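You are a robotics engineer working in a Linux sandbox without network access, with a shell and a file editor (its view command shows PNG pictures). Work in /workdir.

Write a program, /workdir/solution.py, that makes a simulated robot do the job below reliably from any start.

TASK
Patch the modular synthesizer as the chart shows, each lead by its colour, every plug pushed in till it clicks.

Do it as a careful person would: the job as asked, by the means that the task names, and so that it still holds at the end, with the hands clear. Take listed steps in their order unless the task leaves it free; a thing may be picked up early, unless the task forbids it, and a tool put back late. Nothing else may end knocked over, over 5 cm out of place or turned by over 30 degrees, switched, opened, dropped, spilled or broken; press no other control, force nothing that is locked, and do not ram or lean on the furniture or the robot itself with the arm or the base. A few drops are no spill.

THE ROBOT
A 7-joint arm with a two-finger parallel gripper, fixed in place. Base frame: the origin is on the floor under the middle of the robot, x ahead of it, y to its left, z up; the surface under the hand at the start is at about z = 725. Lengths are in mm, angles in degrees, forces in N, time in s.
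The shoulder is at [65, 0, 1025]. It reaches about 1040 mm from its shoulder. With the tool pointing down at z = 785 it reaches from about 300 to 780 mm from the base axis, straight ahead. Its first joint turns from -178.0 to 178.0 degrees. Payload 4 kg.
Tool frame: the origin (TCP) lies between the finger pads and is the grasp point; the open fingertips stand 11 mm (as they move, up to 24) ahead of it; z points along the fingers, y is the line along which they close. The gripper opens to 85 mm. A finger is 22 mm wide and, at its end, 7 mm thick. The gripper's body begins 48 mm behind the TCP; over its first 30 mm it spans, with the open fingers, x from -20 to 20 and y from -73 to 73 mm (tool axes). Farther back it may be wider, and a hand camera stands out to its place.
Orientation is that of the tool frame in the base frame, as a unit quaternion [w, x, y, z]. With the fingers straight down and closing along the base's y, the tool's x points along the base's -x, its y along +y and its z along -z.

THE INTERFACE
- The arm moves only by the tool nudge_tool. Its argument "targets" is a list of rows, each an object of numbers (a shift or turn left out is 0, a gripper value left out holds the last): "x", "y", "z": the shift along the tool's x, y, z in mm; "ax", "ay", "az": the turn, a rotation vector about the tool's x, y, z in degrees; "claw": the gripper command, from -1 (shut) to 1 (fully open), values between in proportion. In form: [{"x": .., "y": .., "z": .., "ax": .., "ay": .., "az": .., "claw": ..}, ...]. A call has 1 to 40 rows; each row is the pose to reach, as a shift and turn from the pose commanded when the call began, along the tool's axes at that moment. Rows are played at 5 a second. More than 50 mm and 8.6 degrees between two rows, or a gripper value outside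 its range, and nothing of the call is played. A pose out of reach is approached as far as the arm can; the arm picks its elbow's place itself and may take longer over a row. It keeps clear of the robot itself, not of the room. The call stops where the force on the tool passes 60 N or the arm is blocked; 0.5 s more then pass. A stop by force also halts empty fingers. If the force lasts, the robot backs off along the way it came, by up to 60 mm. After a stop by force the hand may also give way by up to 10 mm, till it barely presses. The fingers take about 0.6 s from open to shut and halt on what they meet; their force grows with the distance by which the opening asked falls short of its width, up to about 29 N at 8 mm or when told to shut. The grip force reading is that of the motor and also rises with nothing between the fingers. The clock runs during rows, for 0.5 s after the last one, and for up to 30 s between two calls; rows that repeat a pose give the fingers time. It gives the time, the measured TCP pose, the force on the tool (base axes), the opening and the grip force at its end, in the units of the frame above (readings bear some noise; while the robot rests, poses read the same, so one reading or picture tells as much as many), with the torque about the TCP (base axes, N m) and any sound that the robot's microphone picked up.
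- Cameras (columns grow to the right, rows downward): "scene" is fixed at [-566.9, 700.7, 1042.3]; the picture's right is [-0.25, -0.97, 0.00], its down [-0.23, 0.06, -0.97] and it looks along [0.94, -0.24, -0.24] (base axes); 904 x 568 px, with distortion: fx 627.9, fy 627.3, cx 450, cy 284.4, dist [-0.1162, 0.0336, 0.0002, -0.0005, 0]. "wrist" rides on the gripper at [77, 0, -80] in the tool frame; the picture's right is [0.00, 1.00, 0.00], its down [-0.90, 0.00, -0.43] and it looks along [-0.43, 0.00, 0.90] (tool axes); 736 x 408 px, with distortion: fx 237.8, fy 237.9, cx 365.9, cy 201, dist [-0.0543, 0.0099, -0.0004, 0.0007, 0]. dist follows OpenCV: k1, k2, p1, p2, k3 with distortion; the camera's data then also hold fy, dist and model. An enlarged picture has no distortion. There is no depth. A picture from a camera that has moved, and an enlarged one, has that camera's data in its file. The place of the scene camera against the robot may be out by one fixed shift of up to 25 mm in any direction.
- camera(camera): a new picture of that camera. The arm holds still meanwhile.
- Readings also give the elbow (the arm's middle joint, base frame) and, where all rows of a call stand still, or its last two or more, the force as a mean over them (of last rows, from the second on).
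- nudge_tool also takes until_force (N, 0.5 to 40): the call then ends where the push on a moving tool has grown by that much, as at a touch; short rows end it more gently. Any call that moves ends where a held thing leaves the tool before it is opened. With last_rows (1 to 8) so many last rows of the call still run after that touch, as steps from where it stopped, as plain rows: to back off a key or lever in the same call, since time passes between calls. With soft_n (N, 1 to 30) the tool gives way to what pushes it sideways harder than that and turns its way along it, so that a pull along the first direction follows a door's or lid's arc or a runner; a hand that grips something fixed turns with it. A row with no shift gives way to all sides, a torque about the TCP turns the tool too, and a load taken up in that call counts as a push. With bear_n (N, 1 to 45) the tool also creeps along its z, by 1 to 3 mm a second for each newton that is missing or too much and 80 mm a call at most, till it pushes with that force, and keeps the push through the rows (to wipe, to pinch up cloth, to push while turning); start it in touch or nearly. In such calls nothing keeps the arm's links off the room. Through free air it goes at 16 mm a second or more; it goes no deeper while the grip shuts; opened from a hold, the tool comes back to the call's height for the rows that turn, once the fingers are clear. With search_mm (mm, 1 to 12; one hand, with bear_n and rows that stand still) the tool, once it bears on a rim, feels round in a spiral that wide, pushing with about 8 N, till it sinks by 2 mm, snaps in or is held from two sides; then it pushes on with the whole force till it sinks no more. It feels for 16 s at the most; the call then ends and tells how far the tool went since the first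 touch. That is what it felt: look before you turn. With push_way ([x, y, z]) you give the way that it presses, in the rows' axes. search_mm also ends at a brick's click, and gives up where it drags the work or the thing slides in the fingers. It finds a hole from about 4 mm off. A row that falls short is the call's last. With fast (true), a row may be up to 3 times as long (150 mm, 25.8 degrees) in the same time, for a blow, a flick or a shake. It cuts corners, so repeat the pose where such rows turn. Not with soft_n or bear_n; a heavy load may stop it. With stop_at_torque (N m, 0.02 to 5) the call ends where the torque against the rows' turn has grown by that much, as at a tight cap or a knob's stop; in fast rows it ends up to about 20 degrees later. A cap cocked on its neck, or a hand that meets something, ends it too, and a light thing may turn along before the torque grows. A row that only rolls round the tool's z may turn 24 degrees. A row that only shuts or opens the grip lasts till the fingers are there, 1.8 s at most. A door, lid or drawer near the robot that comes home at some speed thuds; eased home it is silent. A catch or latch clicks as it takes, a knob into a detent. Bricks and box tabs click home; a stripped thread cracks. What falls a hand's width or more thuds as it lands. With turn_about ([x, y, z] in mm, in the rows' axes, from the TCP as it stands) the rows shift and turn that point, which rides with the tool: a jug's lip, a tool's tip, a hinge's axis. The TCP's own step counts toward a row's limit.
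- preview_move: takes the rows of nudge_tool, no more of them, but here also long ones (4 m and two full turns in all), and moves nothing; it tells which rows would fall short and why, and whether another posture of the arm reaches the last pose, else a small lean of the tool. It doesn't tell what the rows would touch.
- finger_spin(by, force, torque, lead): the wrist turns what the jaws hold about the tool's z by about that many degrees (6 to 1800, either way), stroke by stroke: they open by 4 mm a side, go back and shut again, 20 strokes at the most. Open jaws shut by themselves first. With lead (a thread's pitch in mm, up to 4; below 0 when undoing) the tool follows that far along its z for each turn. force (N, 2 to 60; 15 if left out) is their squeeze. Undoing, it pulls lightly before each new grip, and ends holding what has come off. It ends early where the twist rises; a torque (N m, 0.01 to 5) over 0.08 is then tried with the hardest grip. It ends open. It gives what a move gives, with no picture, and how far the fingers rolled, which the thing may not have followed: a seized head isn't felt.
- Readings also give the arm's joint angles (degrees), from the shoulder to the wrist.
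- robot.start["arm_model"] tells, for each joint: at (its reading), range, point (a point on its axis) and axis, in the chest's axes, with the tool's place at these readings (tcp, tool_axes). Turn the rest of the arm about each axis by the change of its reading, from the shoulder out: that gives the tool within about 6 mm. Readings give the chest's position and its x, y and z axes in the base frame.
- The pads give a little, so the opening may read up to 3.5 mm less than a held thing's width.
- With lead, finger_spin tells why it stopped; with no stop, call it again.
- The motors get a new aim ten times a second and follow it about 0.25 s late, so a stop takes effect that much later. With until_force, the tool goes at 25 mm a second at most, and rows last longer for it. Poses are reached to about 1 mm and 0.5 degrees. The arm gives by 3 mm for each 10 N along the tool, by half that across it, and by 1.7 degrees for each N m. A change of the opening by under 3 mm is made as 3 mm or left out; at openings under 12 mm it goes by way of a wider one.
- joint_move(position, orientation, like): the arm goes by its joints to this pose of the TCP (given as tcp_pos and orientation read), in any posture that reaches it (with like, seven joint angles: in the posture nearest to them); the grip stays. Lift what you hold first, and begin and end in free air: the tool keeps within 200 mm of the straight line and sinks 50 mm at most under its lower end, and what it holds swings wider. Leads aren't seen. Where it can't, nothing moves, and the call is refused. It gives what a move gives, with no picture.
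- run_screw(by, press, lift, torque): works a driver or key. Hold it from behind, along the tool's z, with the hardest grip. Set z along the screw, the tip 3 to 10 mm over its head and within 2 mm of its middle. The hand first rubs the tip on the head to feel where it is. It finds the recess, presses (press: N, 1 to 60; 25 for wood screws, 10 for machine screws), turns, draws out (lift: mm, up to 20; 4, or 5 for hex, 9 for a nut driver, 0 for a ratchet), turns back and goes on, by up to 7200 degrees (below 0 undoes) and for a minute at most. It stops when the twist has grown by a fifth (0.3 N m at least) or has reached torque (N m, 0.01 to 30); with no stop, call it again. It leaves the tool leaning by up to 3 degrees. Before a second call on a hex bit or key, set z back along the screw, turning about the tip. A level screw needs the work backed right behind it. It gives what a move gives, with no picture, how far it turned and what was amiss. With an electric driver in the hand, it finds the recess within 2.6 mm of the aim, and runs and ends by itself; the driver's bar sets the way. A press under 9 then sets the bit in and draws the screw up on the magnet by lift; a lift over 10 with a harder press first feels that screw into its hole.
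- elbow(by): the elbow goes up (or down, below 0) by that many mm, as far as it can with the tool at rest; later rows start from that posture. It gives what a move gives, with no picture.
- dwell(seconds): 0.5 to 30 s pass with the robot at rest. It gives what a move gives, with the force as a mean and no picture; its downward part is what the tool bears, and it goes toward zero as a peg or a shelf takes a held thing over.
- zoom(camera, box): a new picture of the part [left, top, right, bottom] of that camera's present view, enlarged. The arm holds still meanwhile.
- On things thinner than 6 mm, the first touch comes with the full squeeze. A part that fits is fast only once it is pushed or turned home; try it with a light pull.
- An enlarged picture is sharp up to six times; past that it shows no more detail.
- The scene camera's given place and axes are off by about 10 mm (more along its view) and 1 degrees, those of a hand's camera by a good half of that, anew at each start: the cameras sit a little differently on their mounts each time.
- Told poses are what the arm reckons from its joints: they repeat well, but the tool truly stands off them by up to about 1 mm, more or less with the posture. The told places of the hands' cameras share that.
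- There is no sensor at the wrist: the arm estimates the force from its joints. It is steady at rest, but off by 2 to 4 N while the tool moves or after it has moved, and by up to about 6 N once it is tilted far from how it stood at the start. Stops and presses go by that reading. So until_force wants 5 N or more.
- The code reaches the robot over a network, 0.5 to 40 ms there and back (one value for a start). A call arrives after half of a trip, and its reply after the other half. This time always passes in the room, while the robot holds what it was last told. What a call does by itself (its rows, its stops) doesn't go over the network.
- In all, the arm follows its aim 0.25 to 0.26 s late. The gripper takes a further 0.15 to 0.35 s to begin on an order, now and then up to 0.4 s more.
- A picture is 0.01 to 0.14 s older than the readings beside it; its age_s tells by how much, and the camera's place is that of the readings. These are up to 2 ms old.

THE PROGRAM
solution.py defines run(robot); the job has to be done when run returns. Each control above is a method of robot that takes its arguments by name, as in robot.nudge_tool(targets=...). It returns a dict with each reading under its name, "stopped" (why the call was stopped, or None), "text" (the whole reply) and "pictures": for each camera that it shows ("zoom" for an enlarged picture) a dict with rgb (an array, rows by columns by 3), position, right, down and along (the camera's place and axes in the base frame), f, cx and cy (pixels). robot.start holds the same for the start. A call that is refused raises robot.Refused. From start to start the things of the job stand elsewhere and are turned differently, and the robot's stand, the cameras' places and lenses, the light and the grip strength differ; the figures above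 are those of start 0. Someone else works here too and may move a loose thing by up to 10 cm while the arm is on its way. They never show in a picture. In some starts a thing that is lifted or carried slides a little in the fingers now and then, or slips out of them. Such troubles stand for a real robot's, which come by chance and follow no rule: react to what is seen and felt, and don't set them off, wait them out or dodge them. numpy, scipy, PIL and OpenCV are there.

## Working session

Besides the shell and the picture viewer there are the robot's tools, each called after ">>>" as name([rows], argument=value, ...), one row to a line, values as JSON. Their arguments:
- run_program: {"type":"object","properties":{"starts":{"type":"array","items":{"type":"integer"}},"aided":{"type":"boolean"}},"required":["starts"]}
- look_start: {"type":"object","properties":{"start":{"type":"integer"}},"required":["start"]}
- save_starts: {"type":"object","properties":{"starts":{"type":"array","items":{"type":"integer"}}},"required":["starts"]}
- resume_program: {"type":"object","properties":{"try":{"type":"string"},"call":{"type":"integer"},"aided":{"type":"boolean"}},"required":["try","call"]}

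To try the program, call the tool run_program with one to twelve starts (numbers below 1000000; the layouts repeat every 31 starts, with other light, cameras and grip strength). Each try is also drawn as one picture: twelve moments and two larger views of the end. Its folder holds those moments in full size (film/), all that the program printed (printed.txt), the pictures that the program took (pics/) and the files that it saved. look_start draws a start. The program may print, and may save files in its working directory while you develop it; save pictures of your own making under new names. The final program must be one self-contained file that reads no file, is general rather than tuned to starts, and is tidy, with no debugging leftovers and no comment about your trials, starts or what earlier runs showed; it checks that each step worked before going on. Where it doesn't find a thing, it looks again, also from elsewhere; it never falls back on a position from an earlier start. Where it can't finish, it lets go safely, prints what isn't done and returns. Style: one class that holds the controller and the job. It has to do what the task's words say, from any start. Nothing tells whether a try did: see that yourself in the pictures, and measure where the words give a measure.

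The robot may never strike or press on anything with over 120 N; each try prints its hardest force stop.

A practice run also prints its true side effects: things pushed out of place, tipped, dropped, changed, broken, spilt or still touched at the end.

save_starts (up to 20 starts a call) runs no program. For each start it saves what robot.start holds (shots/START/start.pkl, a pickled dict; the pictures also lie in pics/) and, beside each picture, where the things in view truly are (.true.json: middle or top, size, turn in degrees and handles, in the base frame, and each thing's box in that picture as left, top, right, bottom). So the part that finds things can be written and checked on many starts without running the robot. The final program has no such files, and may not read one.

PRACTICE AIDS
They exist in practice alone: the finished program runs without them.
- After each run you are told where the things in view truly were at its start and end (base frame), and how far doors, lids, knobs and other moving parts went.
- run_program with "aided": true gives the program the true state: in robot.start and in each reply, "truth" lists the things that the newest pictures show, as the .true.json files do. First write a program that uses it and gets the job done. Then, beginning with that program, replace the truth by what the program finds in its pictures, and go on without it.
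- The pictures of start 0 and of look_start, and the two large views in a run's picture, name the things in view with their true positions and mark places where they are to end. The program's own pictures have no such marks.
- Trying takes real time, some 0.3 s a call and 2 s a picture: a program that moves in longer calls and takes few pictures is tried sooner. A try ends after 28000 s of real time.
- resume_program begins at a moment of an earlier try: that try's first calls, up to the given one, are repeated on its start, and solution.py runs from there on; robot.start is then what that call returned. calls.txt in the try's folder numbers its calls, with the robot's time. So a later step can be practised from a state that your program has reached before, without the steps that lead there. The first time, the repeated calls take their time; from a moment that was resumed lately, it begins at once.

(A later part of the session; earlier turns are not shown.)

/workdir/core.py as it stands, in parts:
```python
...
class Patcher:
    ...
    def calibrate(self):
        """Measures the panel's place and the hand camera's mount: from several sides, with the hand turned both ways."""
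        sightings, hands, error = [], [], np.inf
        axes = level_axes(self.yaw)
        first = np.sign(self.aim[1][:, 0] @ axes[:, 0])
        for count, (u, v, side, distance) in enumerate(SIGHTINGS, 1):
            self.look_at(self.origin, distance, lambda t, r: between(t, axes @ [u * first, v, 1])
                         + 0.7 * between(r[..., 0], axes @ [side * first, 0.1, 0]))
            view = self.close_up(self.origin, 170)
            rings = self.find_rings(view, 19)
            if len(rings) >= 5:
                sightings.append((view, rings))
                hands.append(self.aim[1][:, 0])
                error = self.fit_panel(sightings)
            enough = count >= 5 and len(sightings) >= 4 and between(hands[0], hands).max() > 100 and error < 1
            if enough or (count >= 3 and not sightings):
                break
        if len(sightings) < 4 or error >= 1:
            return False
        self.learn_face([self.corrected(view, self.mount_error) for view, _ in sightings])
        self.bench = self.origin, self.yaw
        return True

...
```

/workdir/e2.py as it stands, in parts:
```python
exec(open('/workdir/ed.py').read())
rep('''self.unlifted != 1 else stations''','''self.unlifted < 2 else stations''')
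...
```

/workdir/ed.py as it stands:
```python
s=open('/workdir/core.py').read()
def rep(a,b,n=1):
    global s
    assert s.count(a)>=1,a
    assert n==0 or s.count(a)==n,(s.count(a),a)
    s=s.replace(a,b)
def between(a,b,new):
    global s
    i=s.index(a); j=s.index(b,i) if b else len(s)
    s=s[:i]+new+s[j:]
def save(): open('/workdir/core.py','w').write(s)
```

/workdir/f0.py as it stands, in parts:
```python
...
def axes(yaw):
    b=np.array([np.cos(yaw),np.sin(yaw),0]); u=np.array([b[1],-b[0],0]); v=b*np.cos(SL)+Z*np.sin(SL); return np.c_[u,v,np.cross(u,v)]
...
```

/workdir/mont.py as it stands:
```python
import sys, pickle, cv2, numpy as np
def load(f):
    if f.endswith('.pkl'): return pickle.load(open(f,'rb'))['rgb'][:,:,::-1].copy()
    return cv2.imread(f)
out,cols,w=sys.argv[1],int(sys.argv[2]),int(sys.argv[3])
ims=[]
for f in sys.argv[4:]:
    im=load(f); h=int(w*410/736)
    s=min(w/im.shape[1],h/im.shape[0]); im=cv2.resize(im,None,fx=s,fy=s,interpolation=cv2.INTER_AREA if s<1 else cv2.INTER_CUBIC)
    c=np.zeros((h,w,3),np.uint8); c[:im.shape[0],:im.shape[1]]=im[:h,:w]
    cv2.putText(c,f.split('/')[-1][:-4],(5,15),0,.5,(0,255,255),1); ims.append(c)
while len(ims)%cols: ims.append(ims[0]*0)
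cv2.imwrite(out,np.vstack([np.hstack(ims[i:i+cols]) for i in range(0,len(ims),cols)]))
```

View /workdir/m.jpg

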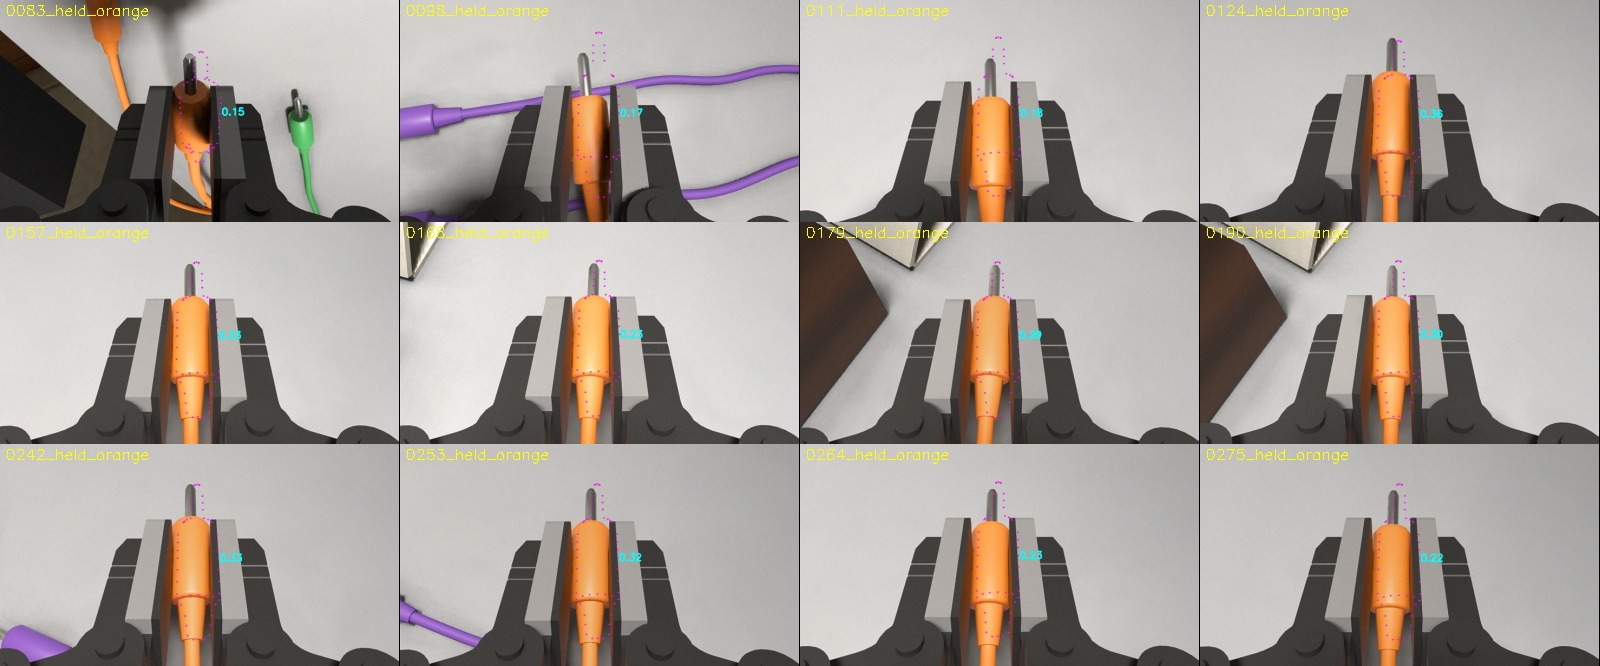

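```bash
cd /workdir && sed -n '1,/=====/p' runs/023_start28/log.txt | cut -c1-200; for r in runs/02[23]_*; do echo $r $(grep ' panel ' $r/log.txt | awk '{printf "%s ",$3}') "|" $(grep ' panel ' $r/log.txt | tail -1 | cut -d' ' -f4-11) "| y" $(grep ' held ' $r/log.txt | awk '$3>0.6{print $6}' | sort -n | awk '{a[NR]=$1}END{print a[int(NR/2)+1], NR}'); done
```

```text
12 went [8 8 -0 110 2 50 -9] [40 9 37 111 -6 50 0] 14.50
15 went [36 11 27 115 -4 44 -7] [43 10 36 116 -6 45 -4] 17.80
16 panel 17 0.08 [497.3 73.3 781.3] 1.30 [-0.0 -0.6 10.4] [43 10 36 116 -6 45 -4]
18 went [13 14 0 121 4 34 -14] [39 15 32 122 -12 34 2] 19.30
19 panel 17 0.09 [496.8 73.4 781.3] 1.29 [0.0 -0.3 10.6] [39 15 32 122 -12 34 2]
20 panel 17 0.09 [496.8 73.3 781.3] 1.28 [0.0 -0.3 10.6] [39 15 32 122 -12 34 2]
22 went [13 10 0 117 3 42 -14] [41 10 34 118 -6 42 -3] 21.20
23 panel 17 0.10 [496.7 73.3 781.3] 1.29 [0.1 -0.2 10.7] [41 10 34 118 -6 42 -3]
25 went [13 14 -0 121 4 34 -14] [38 15 31 122 -11 35 2] 22.90
26 panel 17 0.10 [496.7 73.3 781.3] 1.29 [0.1 -0.2 10.7] [38 15 31 122 -11 35 2]
28 went [13 7 -0 112 3 50 -13] [41 6 33 113 -3 50 -6] 24.90
29 panel 17 0.10 [496.8 73.2 781.3] 1.31 [0.2 -0.3 10.7] [41 6 33 113 -3 50 -6]
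31 went [13 12 0 119 4 38 -14] [41 13 34 120 -9 39 -0] 26.40
32 panel 17 0.10 [496.7 73.1 781.2] 1.31 [0.3 -0.2 10.7] [41 13 34 120 -9 39 -0]
34 went [40 9 31 115 -4 46 -5] [44 8 35 116 -4 46 -5] 28.30
35 panel 17 0.10 [496.8 73.0 781.2] 1.30 [0.4 -0.3 10.7] [44 8 35 116 -4 46 -5]
37 went [21 -12 0 133 13 37 -29] [46 -13 20 133 22 40 -39] 30.60
40 went [60 -5 53 129 16 13 8] [55 -7 49 130 17 13 8] 33.20
41 chart [-52.3 138.1] [-2.5 60.6] [0.04 0.04 0.04 0.05]
41 chart leads {'white': [(0, 0), (1, 0)], 'green': [(1, 1), (3, 0)], 'yellow': [(1, 2), (2, 0)], 'red': [(2, 1), (4, 0)], 'blue': [(3, 1), (5, 1)], 'purple': [(3, 2), (4, 1)], 'orange': [(4, 2), (5, 
45 went [38 16 0 87 32 67 18] [60 17 30 88 22 63 27] 36.40
46 chart [-49.3 133.4] [-2.6 59.3] [0.03 0.03 0.03 0.03]
46 chart leads {'white': [(0, 0), (1, 0)], 'green': [(1, 1), (3, 0)], 'yellow': [(1, 2), (2, 0)], 'red': [(2, 1), (4, 0)], 'blue': [(3, 1), (5, 1)], 'purple': [(3, 2), (4, 1)], 'orange': [(4, 2), (5, 
52 went [-20 9 -0 115 3 45 -11] [25 11 52 117 -11 45 5] 42.10
53 face 0.34
57 went [33 -9 26 132 -1 46 26] [43 -11 35 133 2 46 23] 46.00
58 face 0.34
62 went [40 17 -0 105 2 47 -10] [53 17 17 105 -5 48 -2] 49.50
63 face 0.40
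63 ===== orange ((4 2) (5 0)) 49.50
runs/022_start45 12 10 10 11 9 | 0.08 [345.9 358.9 780.8] 38.89 [1.4 -5.4 -13.3] | y 0.1 33
runs/022_start46 12 9 10 12 9 | 0.14 [413.8 350.7 780.8] 48.57 [1.2 2.4 0.5] | y 0.5 26
runs/022_start47 12 9 12 12 9 | 0.10 [357.8 439.1 780.4] 54.46 [2.2 -0.0 -4.7] | y 0.2 28
runs/022_start48 12 10 12 12 9 | 0.10 [440.8 472.8 780.7] 46.04 [5.3 3.0 -9.3] | y 0.1 20
runs/022_start49 12 9 9 11 9 | 0.11 [270.7 434.4 780.6] 38.89 [-1.0 1.0 -6.6] | y 0.0 30
runs/022_start50 12 9 11 12 9 | 0.10 [424.2 -416.2 780.7] -38.26 [2.1 0.6 0.0] | y 0.3 33
runs/022_start51 12 9 12 12 9 | 0.11 [363.3 508.9 781.2] 43.90 [-3.2 0.9 0.1] | y 0.1 31
runs/022_start52 12 9 11 12 13 | 0.11 [374.5 378.5 780.7] 47.38 [-3.2 1.7 -5.2] | y 0.2 42
runs/022_start53 12 9 9 10 9 | 0.10 [338.9 351.1 780.4] 49.04 [-0.0 2.9 -3.9] | y 0.2 26
runs/022_start54 12 9 12 11 9 | 0.14 [583.0 114.5 781.2] -4.10 [0.9 -3.6 10.4] | y 0.0 37
runs/022_start55 12 9 10 12 9 | 0.12 [366.8 376.0 780.7] 45.00 [5.4 3.4 2.3] | y 0.3 33
runs/022_start56 12 9 12 12 9 | 0.09 [394.6 411.7 781.3] 49.15 [1.4 -0.2 2.7] | y 0.4 43
runs/023_start26 12 11 11 12 11 | 0.09 [487.3 114.6 780.9] 5.50 [-4.0 -7.5 -17.3] | y -0.3 13
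runs/023_start27 12 10 12 11 9 | 0.09 [347.6 438.5 780.9] 35.95 [1.7 -1.2 -11.6] | y 0.0 20
runs/023_start28 17 17 17 17 17 17 17 17 | 0.10 [496.8 73.0 781.2] 1.30 [0.4 -0.3 10.7] | y -10.7 3
runs/023_start29 9 9 9 12 9 | 0.14 [473.0 19.2 780.8] -1.62 [1.5 2.9 12.1] | y 0.3 18
runs/023_start30 12 9 11 13 9 | 0.10 [348.6 443.2 780.7] 36.01 [2.9 0.5 8.3] | y 0.4 18
runs/023_start4 12 10 10 11 9 | 0.11 [353.8 367.9 780.9] 42.98 [-2.1 -3.5 7.1] | y 0.1 16
runs/023_start45 12 10 10 11 9 | 0.08 [345.8 358.9 780.9] 38.93 [1.2 -5.2 -13.4] | y 0.3 19
runs/023_start46 12 9 12 12 9 | 0.16 [413.7 350.4 781.1] 48.50 [1.0 2.5 0.2] | y 0.2 17
runs/023_start5 12 9 11 12 9 | 0.11 [592.4 13.2 780.7] -4.41 [-0.2 -2.1 5.4] | y 0.0 28
runs/023_start50 12 9 11 12 9 | 0.09 [424.2 -416.2 781.1] -38.30 [2.2 0.8 -0.2] | y 0.3 14
runs/023_start51 12 10 11 12 9 | 0.12 [363.3 508.9 781.0] 43.95 [-3.2 0.8 0.3] | y 0.2 13
runs/023_start56 11 9 10 12 9 | 0.08 [394.7 412.0 781.4] 49.32 [1.2 -0.5 2.9] | y 0.1 8
```

```bash
cd /workdir && python - <<'E'
exec(open('/workdir/ed.py').read())
rep('''        first = np.sign(self.aim[1][:, 0] @ axes[:, 0])
''','''        first = 1 if self.aim[1][:, 0] @ axes[:, 0] > 0 else -1
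''')
save()
E
grep -n "np.sign" core.py | cut -c1-150; grep -E " (CABLE|pinched|slit|plan|HAUL|at grasp|rehearsal)" runs/023_start56/log.txt | awk '$1>365 && $1<600' | cut -c1-700; echo;  grep -E " (CABLE|pinched|slit|plan|HAUL|at grasp|in sight|confirm)" runs/023_start51/log.txt | awk '$1>610 && $1<700' | grep -v "() ()" | cut -c1-700
```

```text
288:        q1, q2 = np.where(behind, q1 - np.pi * np.sign(q1), q1), np.where(behind, -q2, q2)
332:        swing = 7 * free * np.sign(free[1] * np.cross(axes[1], points[3] - points[0])[2])
1043:        normals, parts = [np.sign(r)[:, None] * side[:, None]], [part]
1542:        p, r = self.holding(held, middles, frame(ways, np.sign(held[1][0]) * UP))
1552:        return dict(colour=colour, middle=middle + UP * (6 - self.table_place(middle)[2]), way=way * np.sign(way @ r @ held[1]))
374 CABLE [-0.02 0.30 0.30 0.38 0.60 0.72 0.73 0.72 0.71 0.72 0.73 0.69 0.66 0.70 0.72 0.73 0.69 0.73 0.74 0.74 0.71 0.72 0.61 0.59 0.55 0.53 0.47 0.52 0.45 0.24 0.09 0.36 0.26 0.10 0.00 0.00 0.00 0.00 0.00 0.00 0.00 0.00] [[-124.8 28.4 100.6] [-129.5 16.8 119.5] [-147.4 1.0 119.5] [-161.3 -16.7 111.6] [-172.8 -35.7 102.7] [-183.8 -55.6 95.3] [-195.7 -75.4 88.8] [-204.4 -96.0 80.8] [-206.1 -117.6 70.9] [-202.0 -137.7 58.7] [-193.2 -153.5 43.0] [-184.7 -170.5 28.6] [-184.3 -193.1 20.5] [-188.4 -216.4 16.8]]
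380 plan 64.53 65 [108 58 0 88 42 74 88] None
383 at grasp [-0.39 -0.96 0.24] [-0.7 0.0 1.6]
384 pinched 2.40 224
385 slit {'green': np.float32(0.0), 'yellow': np.float32(0.41485056), 'red': np.float32(0.0), 'blue': np.float32(0.0), 'purple': np.float32(0.0), 'orange': np.float32(0.27430236)}
387    rehearsal failed 7 0 [93 61 -27 87 58 90 78]
480 CABLE [0.03 0.26 0.32 0.73 0.63 0.74 0.71 0.73 0.73 0.69 0.73 0.72 0.68 0.71 0.72 0.72 0.69 0.75 0.67 0.64 0.70 0.50 0.64 0.44 0.61 0.54 0.46 0.51 0.38 0.23 0.20 0.58 0.16 0.20 0.00 0.00 0.00 0.00 0.00 0.00 0.00 0.00] [[-124.8 28.4 102.6] [-132.6 14.9 119.5] [-149.8 -1.4 119.6] [-163.8 -18.9 111.2] [-174.7 -38.6 103.0] [-185.7 -58.3 94.7] [-198.2 -77.7 88.5] [-205.1 -98.8 79.9] [-206.4 -120.4 69.7] [-200.7 -139.5 56.6] [-190.7 -155.7 42.2] [-180.7 -173.4 29.5] [-183.0 -196.1 23.1] [-188.0 -218.9 17.6]]
486 plan 48.63 65 [109 60 -0 93 42 71 91] None
489 at grasp [0.37 0.42 0.19] [-1.20 0.00 0.80]
490 pinched 2.90 256
491 slit {'green': np.float32(0.0), 'yellow': np.float32(0.15061118), 'red': np.float32(0.0), 'blue': np.float32(0.0), 'purple': np.float32(0.0), 'orange': np.float32(0.0637568)}
493    rehearsal failed 8 0 [95 62 -25 91 56 86 80]
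579 CABLE [0.03 0.25 0.26 0.49 0.71 0.63 0.72 0.73 0.73 0.73 0.73 0.73 0.69 0.70 0.70 0.74 0.74 0.70 0.68 0.67 0.64 0.53 0.49 0.47 0.47 0.65 0.38 0.56 0.57 0.46 0.61 0.52 0.50 0.02 0.00 0.00 0.00 0.00 0.00 0.00 0.00 0.00] [[-124.8 28.4 100.6] [-128.0 17.0 120.3] [-146.0 2.5 121.9] [-159.9 -14.7 112.8] [-171.6 -34.1 105.0] [-182.4 -53.7 96.2] [-193.8 -73.7 89.9] [-201.5 -94.9 82.5] [-202.2 -116.0 71.5] [-196.1 -135.7 59.6] [-184.6 -151.7 46.1] [-176.5 -168.3 32.0] [-179.5 -191.2 25.5] [-186.2 -213.5 19.6]]
583 plan 77.38 65 [93 47 -0 87 24 64 115] None
586 at grasp [-0.07 0.44 0.31] [-0.70 -0.60 0.60]
587 pinched 2.40 192
588 slit {'green': np.float32(0.0), 'yellow': np.float32(0.34586927), 'red': np.float32(0.0), 'blue': np.float32(0.0), 'purple': np.float32(0.0), 'orange': np.float32(0.0023100849)}

617 in sight white (0.34) ()
626 in sight white (0.42 0.40 0.37 0.37 0.37 0.36) ()
632 in sight white (0.43 0.38 0.34) ()
636 in sight white (0.33) ()
646 in sight white (0.52 0.39 0.36 0.36 0.36 0.35) ()
650 in sight white (0.40 0.39 0.32 0.31 0.28) ((0.57 False [-224.2 -26.0 13.4] [-0.79 0.15 -0.59]))
653 confirm [0.36 0.48] [-221.0 -26.7 14.2] [-0.64 0.04 -0.77]
662 in sight white (0.44 0.43 0.42 0.37 0.37 0.36) ()
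676 CABLE [-0.02 -0.01 0.04 0.53 0.26 -0.03 0.46 0.42 0.67 0.37 0.69 0.54 0.68 0.63 0.41 0.03 0.21 0.09 0.42 0.43 0.20 0.54 0.49 0.20 0.20 0.20 0.20 0.20 0.20 0.20 0.20 0.20 0.20 0.20 0.20 0.20 0.20 0.20 0.20 0.20 0.20 0.20] [[-123.6 27.1 104.6] [-119.5 18.4 125.7] [-100.4 11.5 138.4] [-80.1 3.0 147.7] [-60.0 -7.8 155.1] [-36.9 -11.8 157.7] [-13.1 -10.0 155.9] [10.4 -12.4 152.3] [24.8 -22.7 137.4] [29.7 -42.9 125.8] [25.9 -65.1 117.5] [18.6 -87.2 114.5] [9.2 -104.5 126.5] [3.2 -117.3 145.7]]
678 plan 209.75 -90 [63 49 0 58 -1 77 66] None
681 at grasp [0.25 0.50 0.35] [1.3 -0.8 2.2]
682 pinched 0.00 112
696 in sight white (0.39 0.38 0.36 0.32 0.30) ()
```

```bash
cd /workdir && python mont.py m.jpg 3 560 $(ls runs/023_start56/d/03[6-9]*cable*.jpg | head -3) $(ls runs/023_start51/d/06[6-9]*cable*.jpg | head -3) $(ls runs/023_start51/d/07[5-9]*cable*.jpg | head -3)
```

```text
(no output)
```

View /workdir/m.jpg

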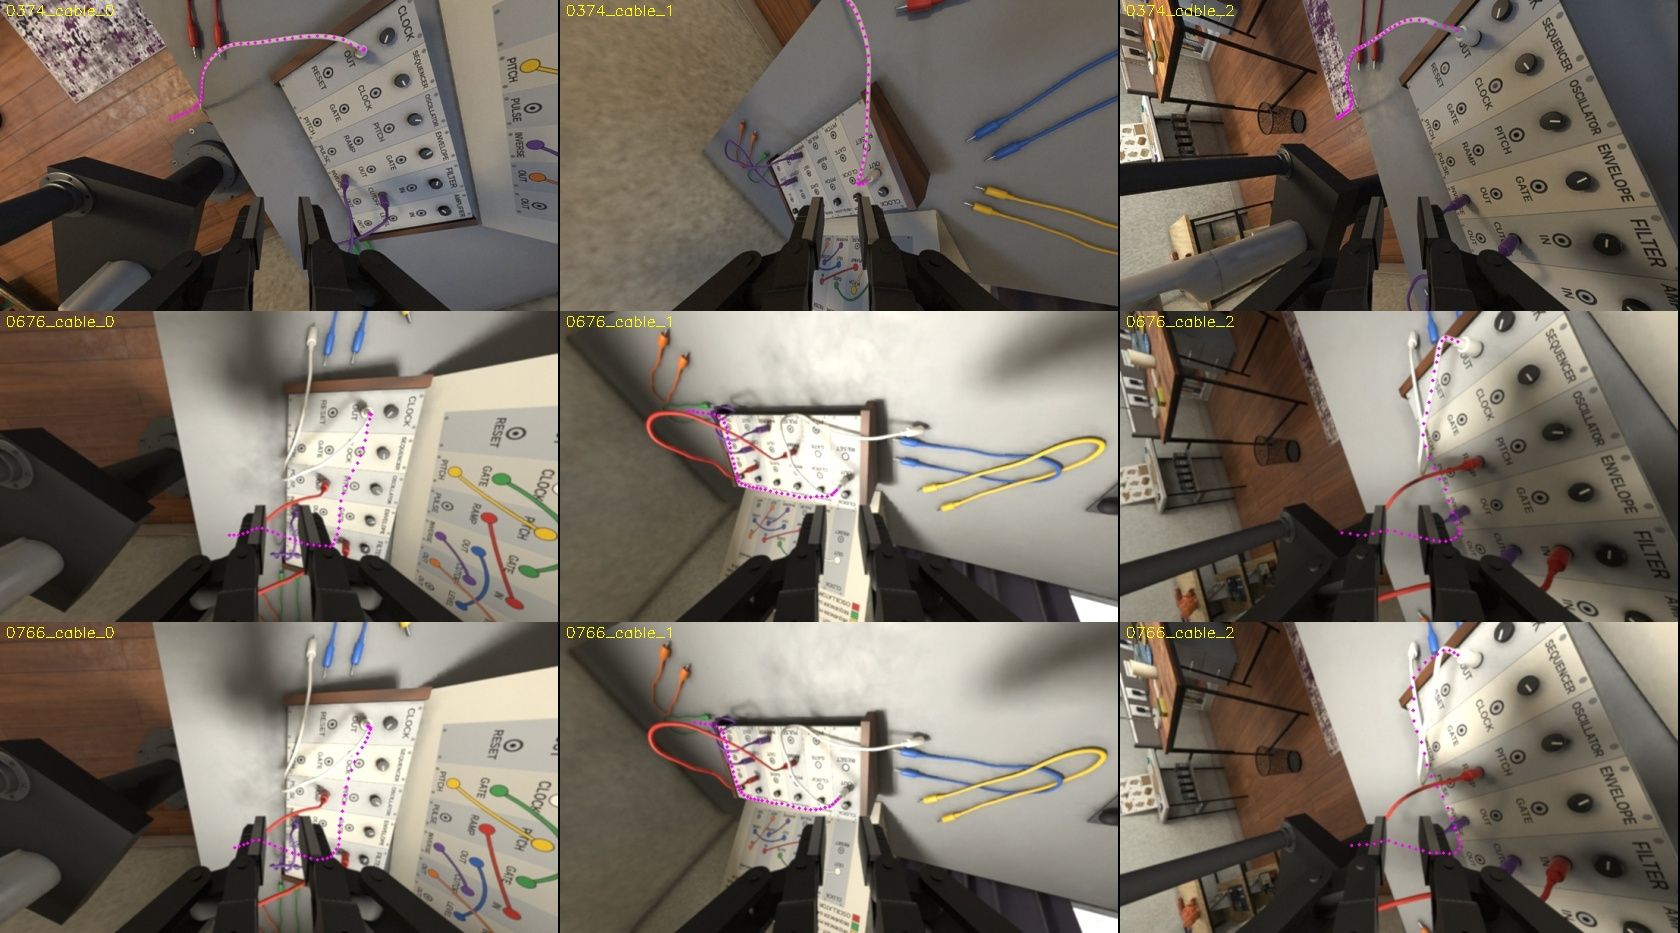

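```bash
cd /workdir; ls; wc -l core.py; cat mode.txt; cat devrun.py; cat build.py
```

```text
__pycache__
at.py
ba0.py
build.py
core.py
core_old.py
core_v1.py
core_v2.py
core_v3.py
core_v4.py
core_v5.py
core_v6.py
dev.py
devrun.py
e1.py
e2.py
e5.py
e6.py
ed.py
ed1.py
ed2.py
empty.pkl
ev.py
exp.py
f0.py
final.py
lg.sh
links.pkl
m.jpg
m.png
mode.txt
mont.py
pic.sh
pics
previews.pkl
resume.json
runs
shots
skel.npy
solution.py
start0
sum.sh
t.py
t10.py
t11.py
t12.py
t13.py
t14.py
t15.py
t2.py
t20.py
t21.py
t22.py
t23.py
t24.py
t25.py
t26.py
t27.py
t3.py
t30.py
t31.py
t32.py
t4.py
t40.py
t41.py
t42.py
t43.py
t44.py
t45.py
t46.py
t5.py
t6.py
t7.py
t8.py
t9.py
te.py
tf.py
th.py
th2.py
th3.py
tr.py
tw.py
v
2198 core.py
hard
import sys, os, time, pickle, traceback
import numpy as np, cv2
import core
from core import *
core.TIME_LIMIT=2400.
def fmt(x):
    if isinstance(x,(float,np.floating)): return '%.2f'%x
    if isinstance(x,np.ndarray):
        if x.ndim==0: return fmt(float(x))
        if x.ndim>1: return '['+' '.join(fmt(a) for a in x)+']'
        m=np.abs(x).max(initial=0); f='%.0f' if len(x)==7 else '%.2f' if m<=1.5 else '%.1f'
        return '['+' '.join(f%a for a in x)+']'
    if isinstance(x,(list,tuple)): return '('+' '.join(fmt(a) for a in x)+')'
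    return str(x)
def overlay(c,view,plugs=(),marks=(),dots=()):
    im=view['rgb'][:,:,::-1].copy()
    for m in dots: cv2.circle(im,tuple(int(round(a)) for a in project(view,m)),2,(255,0,255),-1)
    for m,mid,way in plugs:
        pts,_,_=c.outline(mid[None],way[None],view['eye'])
        for x,y in project(view,pts[0]): cv2.circle(im,(int(x*8),int(y*8)),8,(255,0,255),-1,cv2.LINE_AA,3)
        x,y=project(view,mid); cv2.putText(im,'%.2f'%m,(int(x)+40,int(y)),0,.6,(255,255,0),2)
    for m in marks:
        x,y=project(view,m); cv2.circle(im,(int(x),int(y)),14,(255,0,255),1)
    return im
class Counter:
    def __init__(s,r): s.r=r; s.n=0; s.start=r.start; s.Refused=r.Refused; s.trace=open('trace.pkl','wb')
    def __getattr__(s,k):
        f=getattr(s.r,k)
        def g(**kw):
            s.n+=1; out=f(**kw)
            if k in('nudge_tool','elbow','joint_move','preview_move'):
                pickle.dump((s.n,k,kw,{a:b for a,b in out.items() if a!='pictures'}),s.trace); s.trace.flush()
            return out
        return g
STATE=('origin','yaw','mount_error','chart','patch','plugged','loose','opening','aim','tried','unclicked','tether','face','slack','among_cables','pushed_again','trail','snags','bench','unlifted','uneven')
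class Dev(Patcher):
    def __init__(s,robot):
        s.log=open('log.txt','w'); s.k=0; os.makedirs('d',exist_ok=True); s.t0=time.time()
        super().__init__(Counter(robot))
    def state(s): return {k:getattr(s,k) for k in STATE if hasattr(s,k)}
    def note(s,*w):
        print('%d'%s.robot.n,*[fmt(x) for x in w],file=s.log,flush=True)
        if w[0]=='=====': pickle.dump(s.state(),open('d/state%d.pkl'%s.robot.n,'wb'))
    def show(s,name,view,plugs=(),marks=(),dots=()):
        if view is None:
            sc=s.make_view(s.first['pictures']['scene'] if hasattr(s,'first') else s.robot.start['pictures']['scene'],False)
            x,y=project(sc,s.on_table([0,-40,80])); h=sc['f']*330/norm(s.origin-sc['eye'])
            box=[int(max(0,x-h)),int(max(0,y-h*.6)),int(min(904,x+h)),int(min(568,y+h*.6))]
            view=s.make_view(s.ask('zoom',camera='scene',box=box)['pictures']['zoom'],False)
        n='d/%04d_%s'%(s.robot.n,name)
        cv2.imwrite(n+'.jpg',overlay(s,view,plugs,marks,dots))
        pickle.dump(dict(view={k:v for k,v in view.items() if k in('rgb','f','fy','cx','cy','dist','told','eye','axes','pose','opening')},plugs=list(plugs),pose=s.pose(),state=s.state()),open(n+'.pkl','wb'))
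def run(robot):
    job=None
    if robot.start['t']>0:
        import json,exp
        job=json.load(open('/workdir/resume.json')); now=robot.start
        robot.start=first=pickle.load(open('/workdir/shots/%d/start.pkl'%(job['start']%31),'rb')) if 'first' not in job else pickle.load(open(job['first'],'rb'))
    else: pickle.dump(robot.start,open('start.pkl','wb'))
    c=Dev(robot)
    if job:
        d=pickle.load(open(job['state'],'rb'))
        for k,v in d.get('state',d).items(): setattr(c,k,v)
        c.first=first; c.reading=now; c.robot.n=job['call']
        if job.get('stopped'): c.aim=c.pose()
        if 'tcp_pos' not in now or job.get('dwell'): c.reading=robot.dwell(seconds=0.5)
    if not job and os.path.exists('/workdir/mode.txt'):
        import exp; job=dict(f=open('/workdir/mode.txt').read().strip())
    try: getattr(exp,job['f'])(c,*job.get('args',[])) if job else c.run()
    except Exception:
        traceback.print_exc(file=c.log); print(traceback.format_exc()[-600:])
    print('t %.0f real %.0f cpu %.0f calls %d'%(c.reading['t'],time.time()-c.t0,time.process_time(),c.robot.n)); c.log.close()
class Fake:
    Refused=Exception
    def __init__(s,n=0): s.start=pickle.load(open('/workdir/shots/%d/start.pkl'%n,'rb'))
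def offline(f=None,n=0,verbose=True):
    c=Patcher(Fake(n))
    if verbose: c.note=lambda *w: print(*[fmt(x) for x in w])
    if f is None: return c
    d=pickle.load(open(f,'rb'))
    for k,v in d.get('state',d).items(): setattr(c,k,v)
    return c,d
import re,ast,sys
out=[]
for l in open('/workdir/core.py').read().split('\n'):
    t=l.strip()
    if t.endswith('#dev') or t.startswith(('self.note(','self.show(')) or re.match(r'(if|for) .*: self\.note\(',t): continue
    out.append(l.replace(' as refusal:',':'))
s=re.sub(r'\n\n\n+    (def|#)',r'\n\n    \1','\n'.join(out))
assert 'self.note' not in s and 'self.show' not in s
tree=ast.parse(s)
for f in ast.walk(tree):
    if isinstance(f,ast.FunctionDef):
        st={n.id for n in ast.walk(f) if isinstance(n,ast.Name) and isinstance(n.ctx,ast.Store)}|{a.arg for a in f.args.args}
        ld={n.id for n in ast.walk(f) if isinstance(n,ast.Name) and isinstance(n.ctx,ast.Load)}
        if st-ld-{'_','self'}: print('unused in',f.name,st-ld-{'_','self'})
import builtins
top={n.id for x in tree.body if isinstance(x,ast.Assign) for n in ast.walk(x) if isinstance(n,ast.Name)}|{x.name for x in tree.body if hasattr(x,'name')}|{'np','cv2','least_squares','Rotation'}|set(dir(builtins))
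cls=[x for x in tree.body if isinstance(x,ast.ClassDef)][0]
for f in cls.body+[x for x in tree.body if isinstance(x,ast.FunctionDef)]:
    st={n.id for n in ast.walk(f) if isinstance(n,ast.Name) and isinstance(n.ctx,ast.Store)}|{a.arg for n in ast.walk(f) if isinstance(n,ast.arguments) for a in n.args+n.kwonlyargs+[n.vararg,n.kwarg] if a}|{n.name for n in ast.walk(f) if isinstance(n,ast.FunctionDef)}
    ld={n.id for n in ast.walk(f) if isinstance(n,ast.Name) and isinstance(n.ctx,ast.Load)}
    if ld-st-top: print('UNDEFINED in',f.name,ld-st-top)
attrs=[n for n in ast.walk(cls) if isinstance(n,ast.Attribute) and isinstance(n.value,ast.Name) and n.value.id=='self']
meth={f.name:f for f in cls.body if isinstance(f,ast.FunctionDef)}
defd={n.attr for n in attrs if isinstance(n.ctx,ast.Store)}|set(meth); used={n.attr for n in attrs if isinstance(n.ctx,ast.Load)}
print('undefined attrs',used-defd,'unused',defd-used-{'__init__','run'})
for n in ast.walk(cls):
    if isinstance(n,ast.Call) and isinstance(n.func,ast.Attribute) and isinstance(n.func.value,ast.Name) and n.func.value.id=='self' and n.func.attr in meth:
        a=meth[n.func.attr].args; names=[x.arg for x in a.args if x.arg!='self']
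        if any(isinstance(x,ast.Starred) for x in n.args): continue
        given=len(n.args)+sum(k.arg in names for k in n.keywords)
        if given<len(names)-len(a.defaults) or (len(n.args)>len(names) and not a.vararg) or (not a.kwarg and any(k.arg not in names+[x.arg for x in a.kwonlyargs] for k in n.keywords)): print('BAD CALL',n.lineno,n.func.attr)
print('lines',s.count('\n'),'long',sum(len(l)>120 for l in s.split('\n')))
open(sys.argv[1] if len(sys.argv)>1 else '/workdir/final.py','w').write(s)
```

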